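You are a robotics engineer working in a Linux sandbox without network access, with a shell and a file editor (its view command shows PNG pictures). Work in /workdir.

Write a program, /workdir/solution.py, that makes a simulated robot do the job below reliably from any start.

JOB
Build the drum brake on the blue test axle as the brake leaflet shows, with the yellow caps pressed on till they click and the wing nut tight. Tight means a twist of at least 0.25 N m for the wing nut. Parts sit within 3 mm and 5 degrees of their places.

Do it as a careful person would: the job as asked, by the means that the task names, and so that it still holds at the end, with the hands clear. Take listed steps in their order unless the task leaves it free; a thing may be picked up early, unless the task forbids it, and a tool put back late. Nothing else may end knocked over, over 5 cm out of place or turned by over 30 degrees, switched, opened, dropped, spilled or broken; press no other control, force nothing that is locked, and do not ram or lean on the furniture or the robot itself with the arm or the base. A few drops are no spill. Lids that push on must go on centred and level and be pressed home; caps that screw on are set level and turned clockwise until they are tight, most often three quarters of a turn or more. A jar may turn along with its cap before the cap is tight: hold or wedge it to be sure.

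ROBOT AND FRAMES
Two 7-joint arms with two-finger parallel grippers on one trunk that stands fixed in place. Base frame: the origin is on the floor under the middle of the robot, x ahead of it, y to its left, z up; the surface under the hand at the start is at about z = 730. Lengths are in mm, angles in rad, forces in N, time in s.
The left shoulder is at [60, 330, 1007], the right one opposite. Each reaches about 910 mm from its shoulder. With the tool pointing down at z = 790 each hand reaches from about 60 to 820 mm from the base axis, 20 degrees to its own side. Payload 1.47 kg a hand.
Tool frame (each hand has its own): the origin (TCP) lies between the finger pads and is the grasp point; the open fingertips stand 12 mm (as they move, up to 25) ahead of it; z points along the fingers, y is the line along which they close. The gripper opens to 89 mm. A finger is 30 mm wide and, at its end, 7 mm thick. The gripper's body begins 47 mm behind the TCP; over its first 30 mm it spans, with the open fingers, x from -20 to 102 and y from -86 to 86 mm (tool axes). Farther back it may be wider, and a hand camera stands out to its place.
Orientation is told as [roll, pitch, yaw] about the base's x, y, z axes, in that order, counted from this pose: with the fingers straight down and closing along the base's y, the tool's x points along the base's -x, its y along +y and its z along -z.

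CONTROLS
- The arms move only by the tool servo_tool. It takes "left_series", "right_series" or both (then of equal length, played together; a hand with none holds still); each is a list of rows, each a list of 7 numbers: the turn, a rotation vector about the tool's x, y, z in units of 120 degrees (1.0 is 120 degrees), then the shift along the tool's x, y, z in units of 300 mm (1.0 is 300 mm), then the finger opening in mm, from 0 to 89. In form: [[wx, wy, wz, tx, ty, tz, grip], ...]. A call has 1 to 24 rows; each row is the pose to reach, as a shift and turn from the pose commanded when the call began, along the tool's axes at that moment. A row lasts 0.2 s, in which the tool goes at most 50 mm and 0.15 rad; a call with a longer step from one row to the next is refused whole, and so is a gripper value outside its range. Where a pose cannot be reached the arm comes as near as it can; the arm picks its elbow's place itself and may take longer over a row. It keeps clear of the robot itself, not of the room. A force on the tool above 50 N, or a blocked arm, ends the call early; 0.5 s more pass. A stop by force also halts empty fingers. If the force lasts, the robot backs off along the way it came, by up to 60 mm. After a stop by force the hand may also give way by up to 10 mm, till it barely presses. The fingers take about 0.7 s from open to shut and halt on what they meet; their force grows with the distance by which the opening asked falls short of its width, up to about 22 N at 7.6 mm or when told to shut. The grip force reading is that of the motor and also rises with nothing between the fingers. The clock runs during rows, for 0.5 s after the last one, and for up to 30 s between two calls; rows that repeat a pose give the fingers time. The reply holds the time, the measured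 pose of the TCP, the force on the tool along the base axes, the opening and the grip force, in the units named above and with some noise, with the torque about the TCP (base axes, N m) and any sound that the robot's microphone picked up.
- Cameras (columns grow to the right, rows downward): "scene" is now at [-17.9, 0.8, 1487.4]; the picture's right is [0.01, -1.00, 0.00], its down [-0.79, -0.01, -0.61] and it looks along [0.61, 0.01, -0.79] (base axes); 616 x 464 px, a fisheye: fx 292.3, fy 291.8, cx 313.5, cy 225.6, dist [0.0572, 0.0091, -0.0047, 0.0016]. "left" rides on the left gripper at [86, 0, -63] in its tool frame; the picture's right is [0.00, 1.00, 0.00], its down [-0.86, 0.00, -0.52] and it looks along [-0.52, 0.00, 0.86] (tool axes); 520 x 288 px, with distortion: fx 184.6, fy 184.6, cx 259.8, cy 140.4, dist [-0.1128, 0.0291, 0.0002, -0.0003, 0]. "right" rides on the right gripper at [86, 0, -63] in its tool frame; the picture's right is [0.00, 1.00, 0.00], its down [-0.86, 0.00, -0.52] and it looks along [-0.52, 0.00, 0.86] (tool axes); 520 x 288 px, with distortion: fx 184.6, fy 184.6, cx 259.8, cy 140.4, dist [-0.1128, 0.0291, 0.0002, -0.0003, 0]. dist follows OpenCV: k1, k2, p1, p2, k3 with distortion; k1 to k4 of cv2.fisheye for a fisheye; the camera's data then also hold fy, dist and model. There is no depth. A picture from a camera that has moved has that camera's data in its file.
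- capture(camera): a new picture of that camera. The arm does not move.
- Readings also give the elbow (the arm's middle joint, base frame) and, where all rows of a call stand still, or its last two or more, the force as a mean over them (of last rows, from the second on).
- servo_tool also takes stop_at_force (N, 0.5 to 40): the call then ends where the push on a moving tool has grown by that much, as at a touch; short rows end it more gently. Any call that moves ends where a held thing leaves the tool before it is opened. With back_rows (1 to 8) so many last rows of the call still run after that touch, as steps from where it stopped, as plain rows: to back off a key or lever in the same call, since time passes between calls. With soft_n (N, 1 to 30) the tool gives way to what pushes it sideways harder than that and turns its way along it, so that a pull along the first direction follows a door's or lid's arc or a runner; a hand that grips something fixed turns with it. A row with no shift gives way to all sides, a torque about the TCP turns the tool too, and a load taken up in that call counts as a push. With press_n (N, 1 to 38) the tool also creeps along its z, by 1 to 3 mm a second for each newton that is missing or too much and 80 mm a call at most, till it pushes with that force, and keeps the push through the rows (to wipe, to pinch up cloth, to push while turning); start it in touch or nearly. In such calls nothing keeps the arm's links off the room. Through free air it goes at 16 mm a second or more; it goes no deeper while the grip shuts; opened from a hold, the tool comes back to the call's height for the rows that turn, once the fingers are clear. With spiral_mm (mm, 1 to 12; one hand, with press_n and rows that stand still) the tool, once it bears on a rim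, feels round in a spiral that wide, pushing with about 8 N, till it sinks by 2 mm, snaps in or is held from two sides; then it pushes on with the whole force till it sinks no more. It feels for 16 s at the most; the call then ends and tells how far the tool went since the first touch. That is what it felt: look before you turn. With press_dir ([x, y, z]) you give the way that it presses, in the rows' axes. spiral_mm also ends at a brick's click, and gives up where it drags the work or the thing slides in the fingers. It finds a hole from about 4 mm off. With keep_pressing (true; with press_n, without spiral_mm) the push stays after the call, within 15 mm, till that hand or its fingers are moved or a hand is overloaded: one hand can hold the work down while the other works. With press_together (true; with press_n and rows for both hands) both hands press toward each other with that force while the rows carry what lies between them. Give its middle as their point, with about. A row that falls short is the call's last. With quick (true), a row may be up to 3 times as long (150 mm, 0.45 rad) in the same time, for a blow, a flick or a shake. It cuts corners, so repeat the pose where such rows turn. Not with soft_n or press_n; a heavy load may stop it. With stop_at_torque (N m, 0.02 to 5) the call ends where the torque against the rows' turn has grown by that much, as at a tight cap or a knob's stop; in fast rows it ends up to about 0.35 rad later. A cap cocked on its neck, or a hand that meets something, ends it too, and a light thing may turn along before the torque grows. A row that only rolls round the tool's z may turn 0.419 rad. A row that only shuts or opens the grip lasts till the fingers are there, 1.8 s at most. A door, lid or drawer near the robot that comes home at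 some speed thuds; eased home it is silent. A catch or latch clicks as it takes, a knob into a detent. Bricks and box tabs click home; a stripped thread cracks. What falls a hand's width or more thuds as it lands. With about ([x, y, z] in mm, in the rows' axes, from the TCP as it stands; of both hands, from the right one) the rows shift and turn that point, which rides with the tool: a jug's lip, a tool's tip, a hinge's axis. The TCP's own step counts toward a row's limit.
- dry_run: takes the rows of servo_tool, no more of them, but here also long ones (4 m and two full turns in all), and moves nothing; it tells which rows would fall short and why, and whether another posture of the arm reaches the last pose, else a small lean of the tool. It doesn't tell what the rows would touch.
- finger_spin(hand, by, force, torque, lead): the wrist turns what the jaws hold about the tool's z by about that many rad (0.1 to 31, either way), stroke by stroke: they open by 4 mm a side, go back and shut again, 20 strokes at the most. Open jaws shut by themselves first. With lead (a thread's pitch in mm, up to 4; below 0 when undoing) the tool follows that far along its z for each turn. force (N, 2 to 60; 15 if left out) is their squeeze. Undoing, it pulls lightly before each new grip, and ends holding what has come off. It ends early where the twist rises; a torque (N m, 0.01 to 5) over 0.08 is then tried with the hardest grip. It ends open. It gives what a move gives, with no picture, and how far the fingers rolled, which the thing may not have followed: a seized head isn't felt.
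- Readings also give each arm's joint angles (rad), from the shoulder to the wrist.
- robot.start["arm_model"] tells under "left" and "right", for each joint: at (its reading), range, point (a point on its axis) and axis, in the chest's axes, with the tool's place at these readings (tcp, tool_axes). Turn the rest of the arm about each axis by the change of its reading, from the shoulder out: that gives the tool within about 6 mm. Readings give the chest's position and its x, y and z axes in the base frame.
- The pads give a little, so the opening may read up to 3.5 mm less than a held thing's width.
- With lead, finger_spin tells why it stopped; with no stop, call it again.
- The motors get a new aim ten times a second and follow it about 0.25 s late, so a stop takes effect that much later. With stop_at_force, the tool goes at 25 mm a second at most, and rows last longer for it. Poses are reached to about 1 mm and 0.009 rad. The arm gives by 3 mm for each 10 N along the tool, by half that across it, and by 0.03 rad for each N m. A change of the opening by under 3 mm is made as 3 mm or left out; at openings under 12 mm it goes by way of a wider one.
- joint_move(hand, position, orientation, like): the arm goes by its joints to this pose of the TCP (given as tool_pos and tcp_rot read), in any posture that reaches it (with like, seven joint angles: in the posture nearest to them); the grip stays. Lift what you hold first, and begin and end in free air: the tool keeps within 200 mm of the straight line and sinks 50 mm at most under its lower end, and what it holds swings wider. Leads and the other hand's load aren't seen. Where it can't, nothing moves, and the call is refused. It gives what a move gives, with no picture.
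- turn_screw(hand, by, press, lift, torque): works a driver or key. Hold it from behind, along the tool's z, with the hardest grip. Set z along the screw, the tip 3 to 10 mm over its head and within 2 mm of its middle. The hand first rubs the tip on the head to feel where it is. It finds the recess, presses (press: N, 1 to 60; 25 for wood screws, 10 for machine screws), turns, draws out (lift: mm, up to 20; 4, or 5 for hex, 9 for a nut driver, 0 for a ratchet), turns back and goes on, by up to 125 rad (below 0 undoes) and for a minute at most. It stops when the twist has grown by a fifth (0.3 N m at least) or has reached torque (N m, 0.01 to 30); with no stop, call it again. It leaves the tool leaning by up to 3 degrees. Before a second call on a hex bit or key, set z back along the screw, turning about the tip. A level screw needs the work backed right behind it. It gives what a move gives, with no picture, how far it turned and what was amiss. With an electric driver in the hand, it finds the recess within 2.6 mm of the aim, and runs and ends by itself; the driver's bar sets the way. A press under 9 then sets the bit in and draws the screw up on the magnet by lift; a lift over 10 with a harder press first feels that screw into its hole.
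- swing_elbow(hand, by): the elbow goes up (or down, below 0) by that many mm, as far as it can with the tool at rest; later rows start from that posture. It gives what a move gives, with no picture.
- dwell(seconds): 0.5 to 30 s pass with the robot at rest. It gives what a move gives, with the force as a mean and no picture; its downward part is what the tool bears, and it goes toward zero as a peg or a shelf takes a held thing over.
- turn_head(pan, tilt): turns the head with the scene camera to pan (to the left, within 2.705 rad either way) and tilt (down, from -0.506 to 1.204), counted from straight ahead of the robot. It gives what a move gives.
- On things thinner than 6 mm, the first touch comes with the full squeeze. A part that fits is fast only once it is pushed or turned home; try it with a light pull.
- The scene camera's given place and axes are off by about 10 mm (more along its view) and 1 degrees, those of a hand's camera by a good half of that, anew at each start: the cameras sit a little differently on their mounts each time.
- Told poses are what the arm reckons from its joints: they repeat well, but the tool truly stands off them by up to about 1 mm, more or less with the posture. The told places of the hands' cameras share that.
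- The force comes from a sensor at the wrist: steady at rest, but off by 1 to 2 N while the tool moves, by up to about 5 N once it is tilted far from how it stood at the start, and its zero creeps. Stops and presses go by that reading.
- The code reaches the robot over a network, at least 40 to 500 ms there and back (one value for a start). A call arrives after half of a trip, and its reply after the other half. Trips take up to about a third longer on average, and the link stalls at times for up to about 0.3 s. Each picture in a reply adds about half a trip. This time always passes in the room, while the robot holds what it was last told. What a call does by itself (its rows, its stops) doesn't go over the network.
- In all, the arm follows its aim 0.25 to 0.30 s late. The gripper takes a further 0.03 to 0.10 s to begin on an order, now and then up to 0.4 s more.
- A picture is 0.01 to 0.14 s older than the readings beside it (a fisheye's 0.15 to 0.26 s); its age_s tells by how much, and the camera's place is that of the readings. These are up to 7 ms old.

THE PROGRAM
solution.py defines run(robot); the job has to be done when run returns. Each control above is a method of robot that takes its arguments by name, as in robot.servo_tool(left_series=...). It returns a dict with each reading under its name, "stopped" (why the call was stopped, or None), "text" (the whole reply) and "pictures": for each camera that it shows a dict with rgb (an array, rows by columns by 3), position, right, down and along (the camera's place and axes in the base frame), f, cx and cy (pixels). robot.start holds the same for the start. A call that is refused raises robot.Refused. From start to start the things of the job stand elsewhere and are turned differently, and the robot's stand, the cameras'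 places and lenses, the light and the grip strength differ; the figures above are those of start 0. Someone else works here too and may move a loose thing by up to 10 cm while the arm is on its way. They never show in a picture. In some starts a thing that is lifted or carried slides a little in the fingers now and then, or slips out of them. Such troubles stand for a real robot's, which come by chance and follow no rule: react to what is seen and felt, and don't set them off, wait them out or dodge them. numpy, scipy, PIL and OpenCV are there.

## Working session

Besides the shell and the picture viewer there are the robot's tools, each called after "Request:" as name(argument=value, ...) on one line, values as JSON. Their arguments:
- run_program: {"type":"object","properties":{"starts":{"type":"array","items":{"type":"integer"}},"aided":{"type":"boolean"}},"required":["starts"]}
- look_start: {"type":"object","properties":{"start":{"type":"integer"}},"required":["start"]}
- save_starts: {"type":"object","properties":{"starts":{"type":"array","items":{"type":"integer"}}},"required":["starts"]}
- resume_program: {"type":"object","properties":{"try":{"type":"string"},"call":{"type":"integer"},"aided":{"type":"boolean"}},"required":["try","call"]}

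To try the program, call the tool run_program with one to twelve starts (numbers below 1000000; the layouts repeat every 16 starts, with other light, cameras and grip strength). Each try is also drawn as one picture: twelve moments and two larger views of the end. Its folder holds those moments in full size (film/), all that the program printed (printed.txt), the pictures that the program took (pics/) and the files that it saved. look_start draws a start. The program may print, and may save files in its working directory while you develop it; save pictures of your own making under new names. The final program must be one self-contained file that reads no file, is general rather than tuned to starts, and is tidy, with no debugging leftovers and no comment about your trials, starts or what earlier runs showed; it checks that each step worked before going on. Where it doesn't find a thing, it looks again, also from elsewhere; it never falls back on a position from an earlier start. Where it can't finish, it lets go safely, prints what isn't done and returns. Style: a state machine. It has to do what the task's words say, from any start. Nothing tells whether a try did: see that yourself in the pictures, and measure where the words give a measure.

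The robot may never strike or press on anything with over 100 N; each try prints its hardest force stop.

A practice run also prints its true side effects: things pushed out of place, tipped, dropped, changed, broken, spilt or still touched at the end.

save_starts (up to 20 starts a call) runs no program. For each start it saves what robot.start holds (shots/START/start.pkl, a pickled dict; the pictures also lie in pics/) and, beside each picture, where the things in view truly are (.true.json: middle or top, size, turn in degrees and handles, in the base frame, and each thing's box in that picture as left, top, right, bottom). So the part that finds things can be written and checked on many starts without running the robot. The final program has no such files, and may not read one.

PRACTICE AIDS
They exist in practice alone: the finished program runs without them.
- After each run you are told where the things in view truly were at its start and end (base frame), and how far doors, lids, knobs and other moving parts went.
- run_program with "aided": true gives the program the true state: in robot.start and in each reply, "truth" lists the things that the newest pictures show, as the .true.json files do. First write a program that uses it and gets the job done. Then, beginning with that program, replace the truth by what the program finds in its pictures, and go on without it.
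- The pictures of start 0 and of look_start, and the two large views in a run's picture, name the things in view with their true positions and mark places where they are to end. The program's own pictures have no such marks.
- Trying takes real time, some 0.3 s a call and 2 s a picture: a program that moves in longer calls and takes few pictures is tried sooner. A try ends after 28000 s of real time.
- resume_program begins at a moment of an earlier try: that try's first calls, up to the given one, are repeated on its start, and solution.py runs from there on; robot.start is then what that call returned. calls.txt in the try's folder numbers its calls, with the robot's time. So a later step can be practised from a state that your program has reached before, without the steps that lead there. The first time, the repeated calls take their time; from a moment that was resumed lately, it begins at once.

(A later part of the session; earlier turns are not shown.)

```bash
cd /workdir/dev; cat p40_find.py
```

```text
# ---------------------------------------------------------------------------
# The table top, and finding parts on it.
# ---------------------------------------------------------------------------

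def disc(cells):
    return cv2.getStructuringElement(cv2.MORPH_ELLIPSE, (2 * cells + 1,) * 2)


def level_grid(low, high, step):
    return np.dstack(np.meshgrid(*[np.arange(a, b + 0.01, step) for a, b in zip(low, high)], indexing='ij'))


def at_height(xy, z):
    return np.concatenate([xy, np.full((*xy.shape[:-1], 1), z)], -1)


class Ground:
    """A map of the table top, with the leaflet and whatever else stands on it that is no part of the job."""
    CELL = 4.0

    def __init__(self, pictures, axle):
        self.low = axle[:2, 3] - [340, 540]
        self.xy = level_grid(self.low, axle[:2, 3] + [420, 540], self.CELL)
        points = at_height(self.xy, TABLE)
        seen, plain, redness, white = np.zeros((4, *points.shape[:2]))
        for picture in pictures:
            shown = picture.shows(points) & (unit(picture.eye - points)[..., 2] > 0.6)
            red, blue, bright = np.moveaxis(picture.lookup(picture.colours, picture.project(points)), 2, 0)
            wood = shown & (np.hypot(red - 0.03, blue + 0.02) < 0.11) & (bright > -0.9)
            seen += shown
            plain += wood
            redness += wood * red
            white += shown & (np.hypot(red + 0.13, blue - 0.25) < 0.08) & (bright > -0.1)
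        bare = cv2.morphologyEx((plain > 0.25 * seen).astype(np.uint8), cv2.MORPH_OPEN, disc(2))
        self.bare, self.redness = bare.astype(float), bare * redness / np.maximum(plain, 1)
        labels = ndimage.label(bare)[0]
        top = labels == np.bincount(labels[bare > 0]).argmax()
        self.table = cv2.fillConvexPoly(np.zeros_like(bare), cv2.convexHull(np.argwhere(top)[:, ::-1].astype(np.int32)), 1) > 0
        behind = (self.xy[..., 0] > axle[0, 3] + 120) & self.table.any(0)
        solid = (self.table | behind) & (bare == 0) & (np.linalg.norm(self.xy - axle[:2, 3], axis=2) > 112)
        labels = ndimage.label(cv2.morphologyEx(solid.astype(np.uint8), cv2.MORPH_OPEN, disc(2)))[0]
        self.heights = np.zeros(bare.shape)
        for number, box in enumerate(ndimage.find_objects(labels), 1):
            patch = labels == number
            if max(span.stop - span.start for span in box) * self.CELL > 200:
                paper = white[patch].sum() > 0.2 * seen[patch].sum() or not self.table[patch].all() and behind[patch].all()
                ramp = np.minimum(270, 15 + 1.8 * self.CELL * np.cumsum(patch, 0))
                self.heights[patch] = ramp[patch] if paper else 80
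        self.clutter = np.c_[self.xy.reshape(-1, 2), TABLE + self.heights.ravel()][self.heights.ravel() > 0]
        self.clear = ndimage.distance_transform_edt(self.table & (self.heights == 0)) * self.CELL
        self.foreign = ndimage.binary_dilation(self.heights > 0, iterations=2)

    def lookup(self, layer, points):
        cells = np.clip(np.rint((points[..., :2] - self.low) / self.CELL).astype(int), 0, np.array(layer.shape) - 1)
        return layer[cells[..., 0], cells[..., 1]]


def find_board(ground, pictures, others):
    """The parts board is a little redder than the table round it."""
    def mean_over(mask):
        total, count = (cv2.filter2D(layer, -1, mask / mask.sum(), borderType=cv2.BORDER_CONSTANT)
                        for layer in (ground.redness, ground.bare))
        return np.where(count > 0.45, total / np.maximum(count, 0.01), np.nan)

    board, guesses = SHAPES['board'], []
    for yaw in np.radians(np.arange(0, 180, 5)):
        beyond = (np.abs(level_grid((-180, -180), (180, 180), ground.CELL) @ rz(yaw)[:2, :2]) - board.high[:2]).max(2)
        contrast = np.nan_to_num(mean_over((beyond < 0) & (beyond > -30)) - mean_over((beyond > 0) & (beyond < 30)))
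        guesses.append((contrast.max(), pose([*ground.xy.reshape(-1, 2)[contrast.argmax()], TABLE], rz(yaw))))
    guess = max(guesses, key=lambda entry: entry[0])[1]
    views = best_views(pictures, guess[:3, 3], 6)
    found = [fit(board, guess @ pose(R=rz(a)), views, LEVEL * [9, 9, 1, 1, 1, 0.1], others, (7, 5, 4, 3, 2, 1.5)) for a in (0, PI)]
    match, T = max(((edge_match(board, T, views, others)[0], T) for T in found), key=lambda entry: entry[0])
    return T if match > 0.25 else None


def best_views(pictures, point, most):
    """The nearest pictures that show a point."""
    ring = point + 12 * np.array([[0, 0, 0], [1, 0, 0], [-1, 0, 0], [0, 1, 0], [0, -1, 0]])
    return sorted((picture for picture in pictures if picture.shows(ring).all()),
                  key=lambda picture: np.linalg.norm(picture.eye - point))[:most]


@cache
def pixel_rays(size, focal, centre, dist):
    pixels = np.dstack(np.meshgrid(np.arange(size[0]), np.arange(size[1]))).astype(np.float32)
    flat = cv2.undistortPoints(((pixels - centre) / focal).reshape(-1, 1, 2), np.eye(3), np.array(dist))
    return at_height(flat.reshape(pixels.shape), 1).astype(np.float32)


GREYS = [1, 2]
FAMILIES = [GREYS, [3, 4], [5]]
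EDGE_WORTH = 12.0


class Clues:
    """What a picture shows beyond the things that are known."""
    FAR = 4000.0

    def __init__(self, picture, things, ground):
        self.picture = picture
        keys = np.full(picture.rgb.shape[:2], self.FAR * 8, np.float32)
        for shape, T in things:
            points, normals, tones = shape.skin
            world = apply(T, points)
            shown = picture.shows(world) & (((picture.eye - world) * (normals @ T[:3, :3].T)).sum(1) > 0)
            if shown.any():
                distance, own = np.linalg.norm(world[shown] - picture.eye, axis=1), np.full_like(keys, self.FAR * 8)
                np.minimum.at(own, tuple(np.rint(picture.project(world[shown])).astype(int).T[::-1]),
                              (np.rint(distance) * 8 + tones[shown]).astype(np.float32))
                gap = 1.3 * shape.step * picture.focal[0] / np.percentile(distance, 25)
                keys = np.minimum(keys, cv2.erode(own, disc(math.ceil(0.6 * gap))))
        self.depth, labels = keys // 8, keys.astype(int) % 8
        rays = pixel_rays(*map(tuple, (picture.size, picture.focal, picture.centre, picture.dist))) @ picture.camera[:3, :3].T
        floor = picture.eye + rays * ((TABLE - picture.eye[2]) / np.minimum(rays[..., 2:], -0.05))
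        tones, behind = picture.tones.astype(np.float32), self.depth == self.FAR
        usual = np.where(behind & (ground.lookup(ground.clear, floor) < 6), tones[GREYS].max(0), -2)
        present = np.array([cv2.dilate((labels == tone).view(np.uint8), disc(2)) > 0 for tone in range(len(TONES))])
        present[GREYS] |= present[-1] & present[0]
        usual = np.maximum(usual, np.where(present, tones, -2).max(0))
        self.valid = picture.unmasked & ~(behind & ground.lookup(ground.foreign, floor))
        self.maps = np.concatenate([np.clip(tones - usual, -2.5, 2.5), EDGE_WORTH * (picture.contrasts - 0.3)]) * self.valid
        self.maps = self.maps.astype(np.float16)
        best = np.maximum(tones.max(0) - 1, usual + 0.7)
        self.odd = np.dstack([(tones[family].max(0) > best) & self.valid for family in FAMILIES])
        known = np.zeros((BINS, *keys.shape), np.uint8)
        for shape, T in things:
            points, tangents, real = shape.lines(apply(inv(T), picture.eye))
            real &= self.open(apply(T, points), 5)
            pixels, normals, _ = picture.across(T, points[real], tangents[real])
            known[(bin_of(normals), *np.rint(pixels).astype(int).T[::-1])] = 1
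        self.old = np.array([cv2.dilate(layer, disc(2)) for layer in known | np.roll(known, 1, 0) | np.roll(known, -1, 0)]) > 0
        self.maps[len(TONES):][self.old] = 0

    def open(self, points, slack):
        """Which points show in the picture with no known thing before them."""
        picture = self.picture
        return picture.shows(points) & (np.linalg.norm(points - picture.eye, axis=-1)
                                        < picture.lookup(self.depth, picture.project(points)) + slack)

    def scan(self, shape, turns, places):
        """A rough score for each turn of a shape with its middle at each of the places, which lie close together."""
        picture, centre = self.picture, places.mean(0)
        shifts = np.rint(picture.project(places) - picture.project(centre)).astype(int)
        middle = np.rint(picture.project(centre)).astype(int)
        reach = np.abs(picture.project(centre + shape.radius * np.vstack([np.eye(3), -np.eye(3)])) - middle).max()
        half = int(1.5 * reach + np.abs(shifts).max() + 2)
        pixels = middle + level_grid((-half, -half), (half, half), 1).astype(int).swapaxes(0, 1)
        inside = np.clip(pixels, 0, picture.size - 1)
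        window = self.maps[:, inside[..., 1], inside[..., 0]].astype(np.float32)
        window *= picture.lookup(self.depth, pixels) > np.linalg.norm(centre - picture.eye) - shape.radius - 12
        side, scores = 2 * half + 1, []
        for R in turns:
            points, tangents, lengths, spots, tones, areas = shape.aspect((picture.eye - centre) @ R)
            T = pose(centre, R)
            edge, normals, _ = picture.across(T, points, tangents)
            cells = np.rint(np.vstack([edge, picture.project(apply(T, spots))])).astype(int) - middle + half
            index = np.r_[len(TONES) + bin_of(normals), tones] * side * side + cells @ [1, side]
            scores.append(window.take((shifts @ [1, side])[:, None] + index, mode='clip') @ np.float32(np.r_[lengths, areas]))
        return np.array(scores)

    def weigh(self, shape, T):
        """The score of one pose, and the most that it could be."""
        picture, T = self.picture, T @ pose(shape.middle)
        points, tangents, lengths, spots, tones, areas = shape.aspect(apply(inv(T), picture.eye))
        pixels, normals, _ = picture.across(T, points, tangents)
        offset, weight = picture.nearest_edges(pixels, normals, 1.5)
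        u, v = np.clip(np.rint(pixels).astype(int), 0, picture.size - 1).T
        lengths = lengths * (self.open(apply(T, points), 6) & self.valid[v, u] & ~self.old[bin_of(normals), v, u])
        u, v = np.clip(np.rint(picture.project(apply(T, spots))).astype(int), 0, picture.size - 1).T
        areas = areas * (self.open(apply(T, spots), 6) & self.valid[v, u])
        met = lengths @ (weight / (1 + offset ** 4))
        return np.array([EDGE_WORTH * (met - 0.35 * lengths.sum()) + areas @ self.maps[tones, v, u], met, lengths.sum()])


class Find(namedtuple('Find', 'score match kind T')):
    @property
    def convincing(self):
        return self.match > 0.42 and self.score > 12 * self.kind.shape.radius


class Finder:
    """Tells where parts lie, from a set of pictures."""
    LEVELS = TABLE + np.array([3, 8, 13, 19, 26, 34, 41, 50, 59, 68, 80, 93])

    def __init__(self, pictures, things, ground):
        self.pictures, self.things, self.ground = pictures, things, ground
        self.known = np.vstack([apply(T, shape.skin[0]) for shape, T in things])
        self.clues = cache(lambda picture: Clues(picture, things, ground))

    def clouds(self, low, high):
        """Clouds of points in a stretch of the table that most views show as something new, each with its tones."""
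        xy = level_grid(low, high, 3.0)
        points = np.stack([at_height(xy, z) for z in self.LEVELS], 2)
        under = np.full(xy.shape[:2], TABLE)
        cells = np.rint((self.known[:, :2] - low) / 3).astype(int)
        inside = ((cells >= 0) & (cells < under.shape)).all(1)
        np.maximum.at(under, tuple(cells[inside].T), self.known[inside, 2])
        over = ndimage.binary_dilation(self.ground.table, iterations=6) & ~self.ground.foreign
        room = self.ground.lookup(over, xy)[..., None] & (self.LEVELS < ndimage.maximum_filter(under, 7)[..., None] + 42)
        seen, odd = np.zeros((*room.shape, 1)), np.zeros((*room.shape, len(FAMILIES)))
        for picture in self.pictures:
            near = room & (np.linalg.norm(xy - picture.eye[:2], axis=2) < 0.95 * (picture.eye[2] - TABLE))[..., None]
            if near.any():
                clues, pixels = self.clues(picture), picture.project(points[near])
                shown = (clues.open(points[near], 3) & picture.lookup(clues.valid, pixels))[:, None]
                seen[near] += shown
                odd[near] += shown & picture.lookup(clues.odd, pixels)
        found = []
        for family, filled in zip(FAMILIES, np.moveaxis((odd >= 2) & (odd > 0.6 * seen), 3, 0)):
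            labels = ndimage.label(ndimage.binary_dilation(filled.any(2)))[0]
            found += [(points[filled & (labels == number)[..., None]], family) for number in range(1, labels.max() + 1)]
        return sorted((entry for entry in found if len(entry[0]) >= 8), key=lambda entry: -len(entry[0]))

    def judge(self, kind, T, views):
        score, met, length = sum(self.clues(view).weigh(kind.shape, T) for view in views)
        return Find(score / len(views), met / max(length, 30), kind, T)

    def refine(self, kind, T, views, reaches=(4, 3, 2, 1.5)):
        """Fits a pose in all ways, then lays the part down level if it rests nearly so."""
        shape = kind.shape
        others = [(other, at) for other, at in self.things
                  if np.linalg.norm(apply(at, other.middle) - apply(T, shape.middle)) < other.radius + shape.radius + 40]
        T = fit(shape, T, views, [3, 3, 3, 0.15, 0.15, 0.15], others, reaches)
        free = self.judge(kind, T, views)
        R = kind.levelled(T[:3, :3])
        if np.abs((shape.skin[0] - shape.middle) @ (R - T[:3, :3]).T).max() > 3.5:
            return free
        T = pose(apply(T, shape.middle) - R @ shape.middle, R)
        level = self.judge(kind, fit(shape, T, views, [2, 2, 2, 1e-4, 1e-4, 0.1], others, (2, 1.5)), views)
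        return level if level.score > free.score - 0.06 * abs(free.score) else free

    def tip(self, kind, T, views):
        """Tips a rough pose for as long as that fits better, as the part may lean on something."""
        shape = kind.shape
        R, middle = T[:3, :3], apply(T, shape.middle)
        angle = min(0.25, 5 / shape.radius)
        for _ in range(4):
            turns = [R] + [turn(sign * angle * axis) @ R for axis in np.eye(3) for sign in (-1, 1)]
            places = middle + np.mgrid[-3:3.1:1.5, -3:3.1:1.5, -3:3.1:1.5].reshape(3, -1).T
            scores = sum(self.clues(view).scan(shape, turns, places) for view in views)
            scores[1:] -= 0.02 * abs(scores.max())
            best, place = np.unravel_index(scores.argmax(), scores.shape)
            R, middle = turns[best], places[place]
            if best == 0:
                break
        return pose(middle - R @ shape.middle, R)

    def search(self, kind, low, high, rests, views=None):
        """The best pose for a part whose middle lies between two corners."""
        shape, trials = kind.shape, []
        tiles = np.maximum(1, np.rint((high - low)[:2] / 40)).astype(int)
        size = (high - low)[:2] / tiles
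        for tile in np.ndindex(*tiles):
            xy = level_grid(low[:2] + size * tile, low[:2] + size * tile + size, 2.2 + shape.radius / 40).reshape(-1, 2)
            under = self.known[np.linalg.norm(self.known[:, :2] - xy.mean(0), axis=1) < size.max() / 2 + 0.6 * shape.radius, 2]
            for rest in rests:
                turns, depth = kind.headings(rest), kind.depth(rest)
                floors = np.arange(TABLE, min(under.max(initial=TABLE) + 2, max(high[2] - depth, TABLE + 1)), 4.0)
                floors = floors[floors + depth > min(low[2], floors[-1] + depth - 1)]
                places = np.vstack([at_height(xy, floor + depth) for floor in floors])
                shown = views or best_views(self.pictures, places.mean(0), 4)
                if shown:
                    scores = sum(self.clues(view).scan(shape, turns, places) for view in shown) / len(shown)
                    for k in np.argsort(-scores.max(1))[:3]:
                        trials.append((scores[k].max(), pose(places[scores[k].argmax()] - turns[k] @ shape.middle, turns[k])))
        trials, chosen = sorted(trials, key=lambda trial: -trial[0]), []
        for score, T in trials:
            if len(chosen) < 3 and score > 0.7 * max(trials[0][0], 1) and all(kind.apart(T, other) > 8 for other in chosen):
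                chosen.append(T)
        finds = [self.refine(kind, self.tip(kind, T, shown), shown) for T in chosen
                 for shown in [views or best_views(self.pictures, apply(T, shape.middle), 4)] if shown]
        return max(finds, key=lambda find: find.score, default=None)

    def near(self, kind, T):
        """The best pose for a part that is believed to lie about so."""
        middle, finds = apply(T, kind.shape.middle), [self.refine(kind, T, self.pictures)]
        if kind.shape.radius < 50 or finds[0].match < 0.55:
            finds.append(self.search(kind, middle - 7, middle + 7, kind.rests, self.pictures))
        return max(filter(None, finds), key=lambda find: find.score)

    def explain(self, cloud, kinds):
        """The likeliest part in a cloud.  Small kinds wait while a large one may be in it."""
        low, high = cloud.min(0), cloud.max(0)
        span, finds = np.linalg.norm((high - low)[:2]), []
        kinds = [kind for kind in kinds if span > 0.8 * kind.shape.radius - 8 and len(cloud) > kind.shape.radius ** 2 / 12]
        least = min(span / 4.5, 0.6 * max((kind.shape.radius for kind in kinds), default=0))
        kinds = [kind for kind in kinds if kind.shape.radius > least]
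        for rests in (slice(1), slice(1, None)):
            for kind in kinds:
                play = np.maximum((high - low) / 2 - 0.6 * kind.shape.radius, 6 + 0.15 * kind.shape.radius)
                finds.append(self.search(kind, (low + high) / 2 - play, (low + high) / 2 + play, kind.rests[rests]))
            finds = sorted(filter(None, finds), key=lambda find: -find.score)
            if finds and finds[0].kind.shape.radius > 50 and finds[0].match > 0.55:
                break
        return finds
```

```bash
cd /workdir/dev; cat p50_hand.py p60_plan.py
```

```text
# ---------------------------------------------------------------------------
# One arm with its gripper and camera.
# ---------------------------------------------------------------------------

class Dropped(Exception):
    """The held part has left the fingers."""


class Snag(Exception):
    """A move or a step did not go as planned."""


def lean_of(R):
    """The turn, as a vector, that takes a tool from straight down to where R points it."""
    return unit(np.cross(-UP, R[:, 2])) * math.acos(np.clip(-R[2, 2], -1, 1))


def yaw_of(R):
    return heading(-(turn(-lean_of(R)) @ R)[:, 0])


def rise(T, boxes, points, floor=TABLE):
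    """How far boxes in the frame T must go up to be clear above the floor and the points."""
    corners = apply(T, box_corners(boxes)).reshape(-1, 3)
    low, high = corners.min(0), corners.max(0)
    near = (points[:, 2] > low[2] - 25) & ((points[:, :2] > low[:2]) & (points[:, :2] < high[:2])).all(1)
    local = apply(inv(T), points[near]).astype(np.float32)
    down = np.where(np.abs(T[2, :3]) < 1e-6, 1e-6, -T[2, :3])
    enter, leave = -np.inf, np.inf
    for k in range(3):
        first, last = np.sort(boxes[:, :, k] / down[k], 1).astype(np.float32).T
        start = local[:, k] / np.float32(down[k])
        enter, leave = np.maximum(enter, first[:, None] - start), np.minimum(leave, last[:, None] - start)
    return float(leave[enter < leave].max(initial=max(floor - low[2], -25)))


def grown(boxes, margin):
    return boxes + [[-margin], [margin]]


def between(A, B, step, turn_step=0.14):
    """Poses on the straight way from A to B, without A."""
    shift, spin = B[:3, 3] - A[:3, 3], turn_vector(A[:3, :3].T @ B[:3, :3])
    n = max(1, math.ceil(np.linalg.norm(shift) / step), math.ceil(np.linalg.norm(spin) / turn_step))
    return [pose(A[:3, 3] + shift * k / n, A[:3, :3] @ turn(spin * k / n)) for k in range(1, n + 1)]


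class Hand:
    FLANGE, WRIST_OFFSET, ARM = 247.0, 76.0, 649.0

    def __init__(self, robot, side):
        self.robot, self.side = robot, side
        self.sign = 1 if side == 'left' else -1
        self.shoulder = np.array([60.0, 330.0 * self.sign, 1007.0])
        self.home = pose([300, 430 * self.sign, 1020], rz(rad(70 * self.sign)) @ DOWN)
        self.mount, self.wood, self.axle = np.eye(4), None, None
        self.load = self.grasp = self.load_width = None
        self.refused, self.heard, self.idle = [], '', np.zeros((2, 3))
        self.note(robot.start)
        self.aim, self.opening, self.first_joints = self.at, min(WIDE, self.width), self.joints

    def note(self, reply):
        def reading(name):
            return np.array(reply[f'{self.side}_{name}'], float)

        self.at = pose(reading('tool_pos'), Rotation.from_euler('xyz', reading('tcp_rot')).as_matrix() @ DOWN)
        self.force, self.torque = reading('wrist_force'), reading('ft_torque')
        self.width, self.joints = float(reading('gripper_width')), reading('joint angles')
        self.heard += str(reply.get('heard') or '')

    @property
    def push(self):
        """The force on the tool, beyond what it bore when it last stood in free air."""
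        return self.force - self.idle[0]

    @property
    def wrench(self):
        return self.torque - self.idle[1]

    def look(self):
        return Picture(self.robot.capture(camera=self.side)['pictures'][self.side], self)

    # What the arm can reach.

    def bearing(self, T):
        return heading(T[:3, 3] - self.FLANGE * T[:3, 2] - self.shoulder)

    def wrist_turn(self, T):
        """The last joint's angle: it ends at 0 and at a full turn, where the camera faces the elbow."""
        return (yaw_of(T[:3, :3]) - self.bearing(T)) % (2 * PI)

    def present_turn(self):
        joint = PI + self.sign * self.joints[6]
        return joint + wrap(self.wrist_turn(self.aim) - joint)

    def slack(self, T):
        """How many mm the arm has to spare at a pose; below 0 where it cannot take it."""
        if any(np.linalg.norm(T[:2, 3] - other[:2, 3]) < 25 and np.trace(T[:3, :3].T @ other[:3, :3]) > 2.93
               for other in self.refused):
            return -1.0
        arm = T[:3, 3] - self.FLANGE * T[:3, 2] - self.shoulder
        along = arm @ T[:3, 2]
        stretch = math.hypot(np.linalg.norm(arm - along * T[:3, 2]) - self.WRIST_OFFSET, along)
        fold = math.atan2(np.linalg.norm(np.cross(arm, T[:3, 2])), along)
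        return min(self.ARM - 8 - stretch, stretch - 190, arm[0] - 60, 200 * (rad(155) - abs(self.wrist_turn(T) - PI)),
                   200 * (rad(140) - fold), 200 * (fold - rad(25)))

    # Moves.

    def rows(self, poses):
        steps = [inv(self.aim) @ T for T in poses]
        return {self.side + '_series': [[*map(float, turn_vector(step[:3, :3]) / rad(120)), *map(float, step[:3, 3] / 300),
                                         float(self.opening)] for step in steps]}

    def play(self, poses, **options):
        """Goes through the poses; tells whether a stop that was asked for ended it."""
        for first in range(0, len(poses), 24):
            chunk = poses[first:first + 24]
            reply = self.robot.servo_tool(**self.rows(chunk), **options)
            self.note(reply)
            stopped = reply['stopped'] or ''
            self.aim = self.at if stopped else chunk[-1]
            if self.load and ('left the tool' in stopped or self.width < self.load_width / 2):
                raise Dropped
            if stopped and 'asked' not in stopped:
                raise Snag(stopped)
            if stopped:
                return True
        return False

    def move(self, T, step=40.0, rest=0, **options):
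        return self.play(between(self.aim, T, step) + [T] * rest, **options)

    def move_by(self, shift, step=40.0, **options):
        return self.move(shifted(self.aim, shift), step, **options)

    def settle(self, T, step=15.0):
        """Goes to a pose in free air and corrects what is left over."""
        self.move(T, step, rest=2)
        for _ in range(3):
            error, skew = self.at[:3, 3] - T[:3, 3], turn_vector(self.at[:3, :3] @ T[:3, :3].T)
            if np.linalg.norm(error[:2]) < 0.3 and abs(error[2]) < 0.6 and np.abs(skew).max() < 0.009:
                break
            if np.linalg.norm(error) > 15 or np.linalg.norm(skew) > 0.1:
                self.aim = self.at
                raise Snag('the arm fell short')
            self.aim = pose(T[:3, 3] + np.where(np.abs(error) > 1.5, 1, 0.7) * error,
                            turn(np.where(np.abs(skew) > 0.009, skew, 0)) @ T[:3, :3])
            self.move(T, step, rest=2)
        self.idle = np.array([self.force, self.torque])

    def relax(self):
        """Goes home by the joints, which also sorts out an awkward posture."""
        self.note(self.robot.joint_move(hand=self.side, position=self.home[:3, 3].tolist(), like=self.first_joints.tolist(),
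                                        orientation=Rotation.from_matrix(self.home[:3, :3] @ DOWN).as_euler('xyz').tolist()))
        self.aim = self.at

    def lower(self, z, step, force):
        """Goes straight down to a height; tells whether something stopped it on the way."""
        return z < self.aim[2, 3] - 0.1 and self.move_by(UP * (z - self.aim[2, 3]), step, rest=1, stop_at_force=force)

    def set_fingers(self, opening):
        self.opening = opening
        self.play([self.aim] * 3)

    def boxes(self):
        boxes = [finger_boxes(self.width), BODY_BOXES]
        if self.load:
            points = apply(self.grasp, self.load.shape.skin[0])
            boxes.append([(points.min(0), points.max(0))])
        else:
            boxes.append(finger_boxes(self.opening))
        return np.vstack(boxes)

    def cruise(self, T, boxes, obstacles):
        """The height at which to pass a place: low with a load, which then has not far to fall."""
        if not self.load:
            return T[2, 3] + max(0, rise(T, boxes, obstacles, TABLE + 40))
        low = shifted(T, UP * (TABLE - T[2, 3]))
        return TABLE + rise(low, boxes, obstacles)

    def route(self, goal, obstacles):
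        """Poses that lead up, over the obstacles and down to the goal, with the wrist turning the way it can."""
        start = self.aim
        ends = [np.r_[T[:3, 3], lean_of(T[:3, :3]), self.bearing(T) + wrist]
                for T, wrist in ((start, self.present_turn()), (goal, self.wrist_turn(goal)))]
        way = ends[1] - ends[0]
        step, margin = (28.0, 9.0) if self.load else (42.0, 14.0)
        n = max(1, math.ceil(np.linalg.norm(way[:3]) / step), math.ceil(np.linalg.norm(way[3:]) / 0.13))
        poses = [pose(v[:3], turn(v[3:6]) @ rz(v[6]) @ DOWN) for v in np.linspace(*ends, n + 1)]
        boxes = grown(self.boxes(), margin)
        heights = ndimage.maximum_filter1d([self.cruise(T, boxes, obstacles) for T in poses], 3)
        heights[[0, -1]] = np.maximum(heights[[0, -1]], [start[2, 3], goal[2, 3]])
        heights = (heights - step * np.abs(np.subtract.outer(range(n + 1), range(n + 1)))).max(1)
        over = [shifted(T, UP * (z - T[2, 3])) for T, z in zip(poses, heights)]
        path = between(start, over[0], step / 2) + [over[0]] if heights[0] > start[2, 3] + 1 else []
        for A, B in zip(over, over[1:]):
            path += between(A, B, 48.0, 0.148)
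        return path + ([over[-1]] + between(over[-1], goal, step / 2) if heights[-1] > goal[2, 3] + 1 else [])

    def can_follow(self, path):
        picks = sorted({*np.linspace(0, len(path) - 1, 12).astype(int)})
        return 'short' not in self.robot.dry_run(**self.rows([path[k] for k in picks]))['text']

    def reach(self, goal, obstacles):
        """Goes over the obstacles to the goal; tells whether the arm could."""
        path = self.route(goal, obstacles)
        if not self.can_follow(path):
            self.refused.append(goal)
            return False
        self.play(path + [goal] * 2)
        error = untwist(inv(goal) @ self.at)
        if np.linalg.norm(error[:3]) > 12 or np.linalg.norm(error[3:]) > 0.1:
            self.aim = self.at
            self.refused.append(goal)
            return False
        return True

    def go(self, goal, obstacles):
        if not self.reach(goal, obstacles):
            raise Snag('out of reach')

    def clear_of(self, T, obstacles, margin):
        """The pose, raised as far as the hand and its load need to be clear."""
        return shifted(T, UP * max(0, rise(T, grown(self.boxes(), margin), obstacles)))

    def sight(self, work, target, distance, obstacles):
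        """Pictures of a point in the posture that will work on it, so that the arm's own error drops out."""
        pictures = []
        for direction in ((0.2, -0.34, 1), (-0.2, -0.34, 1), (0, 0.08, 1)):
            for shortening in (1, 0.5, 0):
                ray = LENS[:3, :3] @ unit(shortening * np.array(direction) + (1 - shortening) * np.array([0, 0.08, 1]))
                T = self.clear_of(pose(target - work[:3, :3] @ (LENS[:3, 3] + distance * ray), work[:3, :3]), obstacles, 15)
                if self.slack(T) > -6 and self.reach(T, obstacles):
                    pictures.append(self.look())
                    break
        if not pictures or not self.can_follow([work]):
            self.refused.append(work)
            raise Snag('out of reach')
        return pictures

    def view(self, target, distance, obstacles, stances):
        """Takes a picture of a point from the cheapest stance that the arm can take, or gives None.

        A stance is a cost, the tool's yaw and its pitch; the pitch STEEP looks straight down."""
        present, boxes, choices = self.present_turn(), grown(self.boxes(), 14.0), []
        for cost, yaw, pitch in stances:
            R = rz(yaw) @ ry(pitch) @ DOWN
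            T = pose(target - R @ (LENS[:3, 3] + distance * SIGHT), R)
            slack = self.slack(T)
            if slack > 0:
                choices.append((cost + 0.25 * abs(self.wrist_turn(T) - present) + 0.02 * max(0, 30 - slack), T))
        tries = 0
        for _, T in sorted(choices, key=lambda choice: choice[0]):
            if tries < 8 and self.slack(T) > 0 and rise(T, boxes, obstacles, TABLE + 30) <= 0:
                tries += 1
                if self.reach(T, obstacles):
                    return self.look()
        return None


# ---------------------------------------------------------------------------
# Choosing a grasp that works both where a part lies and where it is to go.
# ---------------------------------------------------------------------------

Grasp = namedtuple('Grasp', 'tool centre width plain cost')
Plan = namedtuple('Plan', 'cost hand grasp opening twin goal fall release')
MOST_LEAN = rad(62)


@cache
def grasps(kind):
    """All ways to hold a kind of part; tool is the tool's pose in the part's frame."""
    found = []
    for number, (centre, axis, width) in enumerate(kind.grips):
        for y in np.outer((1, -1), axis):
            z = unit(y * y[2] - UP) if abs(y[2]) < 0.99 else np.array([1.0, 0, 0])
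            for pitch in np.radians(np.arange(0, 360, 11.25)):
                R = np.column_stack([np.cross(y, z), y, z]) @ ry(pitch)
                found += [Grasp(pose(centre - R @ [offset, 0, fingertip(width) - bite], R), np.array(centre, float), width,
                                number == 0 and offset == 0, 0.06 * abs(offset) + 0.25 * rank + 0.3 * (number and kind.spins in (1, 2) and kind.name != 'plate'))
                          for offset in (0, -6, 6, -11, 11) for rank, bite in enumerate(kind.bites)]
    return found


def hand_boxes(width, opening, margin):
    """The room that the hand takes up while its fingers go from one width to the other."""
    fingers = [finger_boxes(gap) for gap in np.linspace(width, opening, 3)]
    return np.vstack([np.vstack(fingers) + [[-margin, -margin, 0], [margin, margin, 0.2]], grown(BODY_BOXES, margin)])


def lean(T):
    return math.acos(np.clip(-T[2, 2], -1, 1))


class Planner:
    """Plans for one part, among the points of all other things."""

    def __init__(self, part, hands, obstacles):
        self.part, self.kind, self.hands, self.obstacles = part, part.kind, hands, obstacles
        self.own = apply(part.T, part.shape.skin[0])

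    def strain(self, hand, T):
        """What a pose costs the arm, or None."""
        slack = min(hand.slack(T), hand.slack(shifted(T, 45 * UP)))
        return None if slack <= 0 or lean(T) > MOST_LEAN else lean(T) + 0.015 * max(0, 40 - slack)

    def opening(self, grasp):
        """How wide the fingers can come down round the part and what that costs, or None."""
        tool, boxes = self.part.T @ grasp.tool, finger_boxes(grasp.width + 1.5)
        local = apply(inv(tool), self.own)[:, None]
        if ((local > boxes[:, 0]) & (local < boxes[:, 1])).all(2).any():
            return None
        for spare, margin, cost in ((14, 4, 0), (9, 2, 0.4), (6, 0.8, 1.0)):
            opening = min(WIDE, grasp.width + spare)
            if (rise(tool, hand_boxes(opening, opening, 0), self.own) <= 0
                    and rise(tool, hand_boxes(grasp.width, opening, margin), self.obstacles) <= 0):
                return opening, cost
        return None

    def picks(self, worth):
        """The grasps that an arm can take where the part lies, the cheapest first; worth adds to their cost."""
        choices = []
        for grasp in grasps(self.kind):
            tool = self.part.T @ grasp.tool
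            if tool[2, 2] < -0.46 and abs(tool[2, 1]) < 0.6:
                lowest = tool[2, 3] + fingertip(grasp.width) * tool[2, 2] - 15 * abs(tool[2, 0])
                extra = worth(grasp) if lowest > TABLE else None
                for hand, bias in self.hands if extra is not None else ():
                    strain = self.strain(hand, tool)
                    if strain is not None:
                        choices.append((grasp.cost + strain + extra + bias + abs(tool[2, 1]), hand, grasp))
        for cost, hand, grasp in sorted(choices, key=lambda choice: choice[0])[:1500]:
            room = self.opening(grasp)
            if room:
                yield cost + room[1], hand, grasp, room[0]

    def best(self, worth, finish):
        plans = []
        for number, (cost, hand, grasp, opening) in enumerate(self.picks(worth)):
            plans += [Plan(cost + extra, hand, grasp, opening, *rest) for extra, *rest in finish(hand, grasp)]
            if number > 120 or plans and number > 24:
                break
        return min(plans, key=lambda plan: plan.cost, default=None)

    def to_seat(self, step, seat):
        """A plan that takes the part straight to its seat, or None."""
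        kind = self.kind
        twins = [kind.about_middle(R) for R in ([rz(rad(a)) for a in range(0, 360, 15)] if step.name == 'nut' else kind.twins)]

        def worth(grasp):
            least = min(lean(pose(R=flip) @ grasp.tool) for flip in kind.flips)
            return 2 * least if least <= step.lean and (grasp.plain or step.lean > 0.01) else None

        def finish(hand, grasp):
            wrist, choices = hand.wrist_turn(self.part.T @ grasp.tool), []
            for twin in twins:
                tool = seat @ twin @ grasp.tool
                strain, turned = self.strain(hand, tool), hand.wrist_turn(tool)
                if strain is not None and lean(tool) <= step.lean + 0.01:
                    if step.name != 'nut':
                        choices.append((strain + 0.12 * abs(turned - wrist), twin, tool))
                    elif abs(turned - rad(272)) < rad(20) and all(hand.slack(tool @ pose(R=rz(a))) > 0 for a in (1.5, 3, 4)):
                        choices.append((strain + abs(turned - rad(272)), twin, tool))
            for cost, twin, tool in sorted(choices, key=lambda choice: choice[0])[:8]:
                for spare, margin, extra in ((10, 2, 0), (6, 0.8, 0.4)):
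                    release = min(WIDE, grasp.width + spare)
                    fall = max(0, rise(tool, hand_boxes(grasp.width, release, margin), self.obstacles))
                    if fall <= step.fall:
                        yield cost + extra + 0.15 * fall, twin, None, fall, release

        return self.best(worth, finish)

    def to_table(self, spots):
        """A plan that sets the part down on a free spot, as nearly upright as the arm can manage, or None."""
        kind, R = self.kind, self.part.T[:3, :3]
        downs = {tuple(np.round(twin @ -rest[2], 2) + 0.0) for rest in kind.rests for twin in kind.twins}
        targets = []
        for down in map(unit, map(np.array, downs)):
            swing = turn_vector(resting(R @ down))
            angle, awry = np.linalg.norm(swing), min(math.acos(np.clip(-(flip @ down)[2], -1, 1)) for flip in kind.flips)
            for short in (0, 0.2, 0.4, 0.6):
                if short <= min(angle, kind.topple) and angle - short < rad(100):
                    turned = turn(unit(swing) * (angle - short)) @ R
                    targets.append((3 * awry + 1.5 * short + 0.3 * angle, turned, kind.depth(turned)))
        targets = sorted(targets, key=lambda target: target[0])[:12]

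        def options(grasp):
            for cost, turned, depth in targets:
                axes = turned @ grasp.tool[:3, :3]
                if axes[2, 2] < -0.46:
                    tip = (turned[2] @ (grasp.tool[:3, 3] - kind.shape.middle) + fingertip(grasp.width) * axes[2, 2]
                           - 15 * abs(axes[2, 0]) - (grasp.width / 2 + 11) * abs(axes[2, 1]))
                    fall = max(0, 0.5 - tip - depth)
                    if fall < 1 + 12 * kind.topple:
                        yield cost + 0.2 * fall + math.acos(max(-1, min(1, -axes[2, 2]))), turned, depth

        def worth(grasp):
            return min((option[0] for option in options(grasp)), default=None)

        def finish(hand, grasp):
            wrist, least, choices = hand.wrist_turn(self.part.T @ grasp.tool), worth(grasp), []
            for cost, turned, depth in sorted(options(grasp), key=lambda option: option[0])[:2]:
                for extra, spot in spots:
                    for yaw in np.radians(np.arange(0, 360, 30)):
                        goal = pose(spot + depth * UP - rz(yaw) @ turned @ kind.shape.middle, rz(yaw) @ turned)
                        strain = self.strain(hand, goal @ grasp.tool)
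                        if strain is not None:
                            choices.append((cost - least + extra + strain + 0.15 * abs(hand.wrist_turn(goal @ grasp.tool) - wrist), goal))
            release = min(WIDE, grasp.width + 10)
            for cost, goal in sorted(choices, key=lambda choice: choice[0])[:10]:
                boxes = hand_boxes(grasp.width, release, 0)
                fall = max(0, rise(goal @ grasp.tool, boxes, self.obstacles[:0]))
                if fall < 2 + 12 * kind.topple and rise(goal @ grasp.tool, grown(boxes, 5), self.obstacles, TABLE - 99) <= fall:
                    yield cost, np.eye(4), goal, fall, release
                    return

        return self.best(worth, finish)
```

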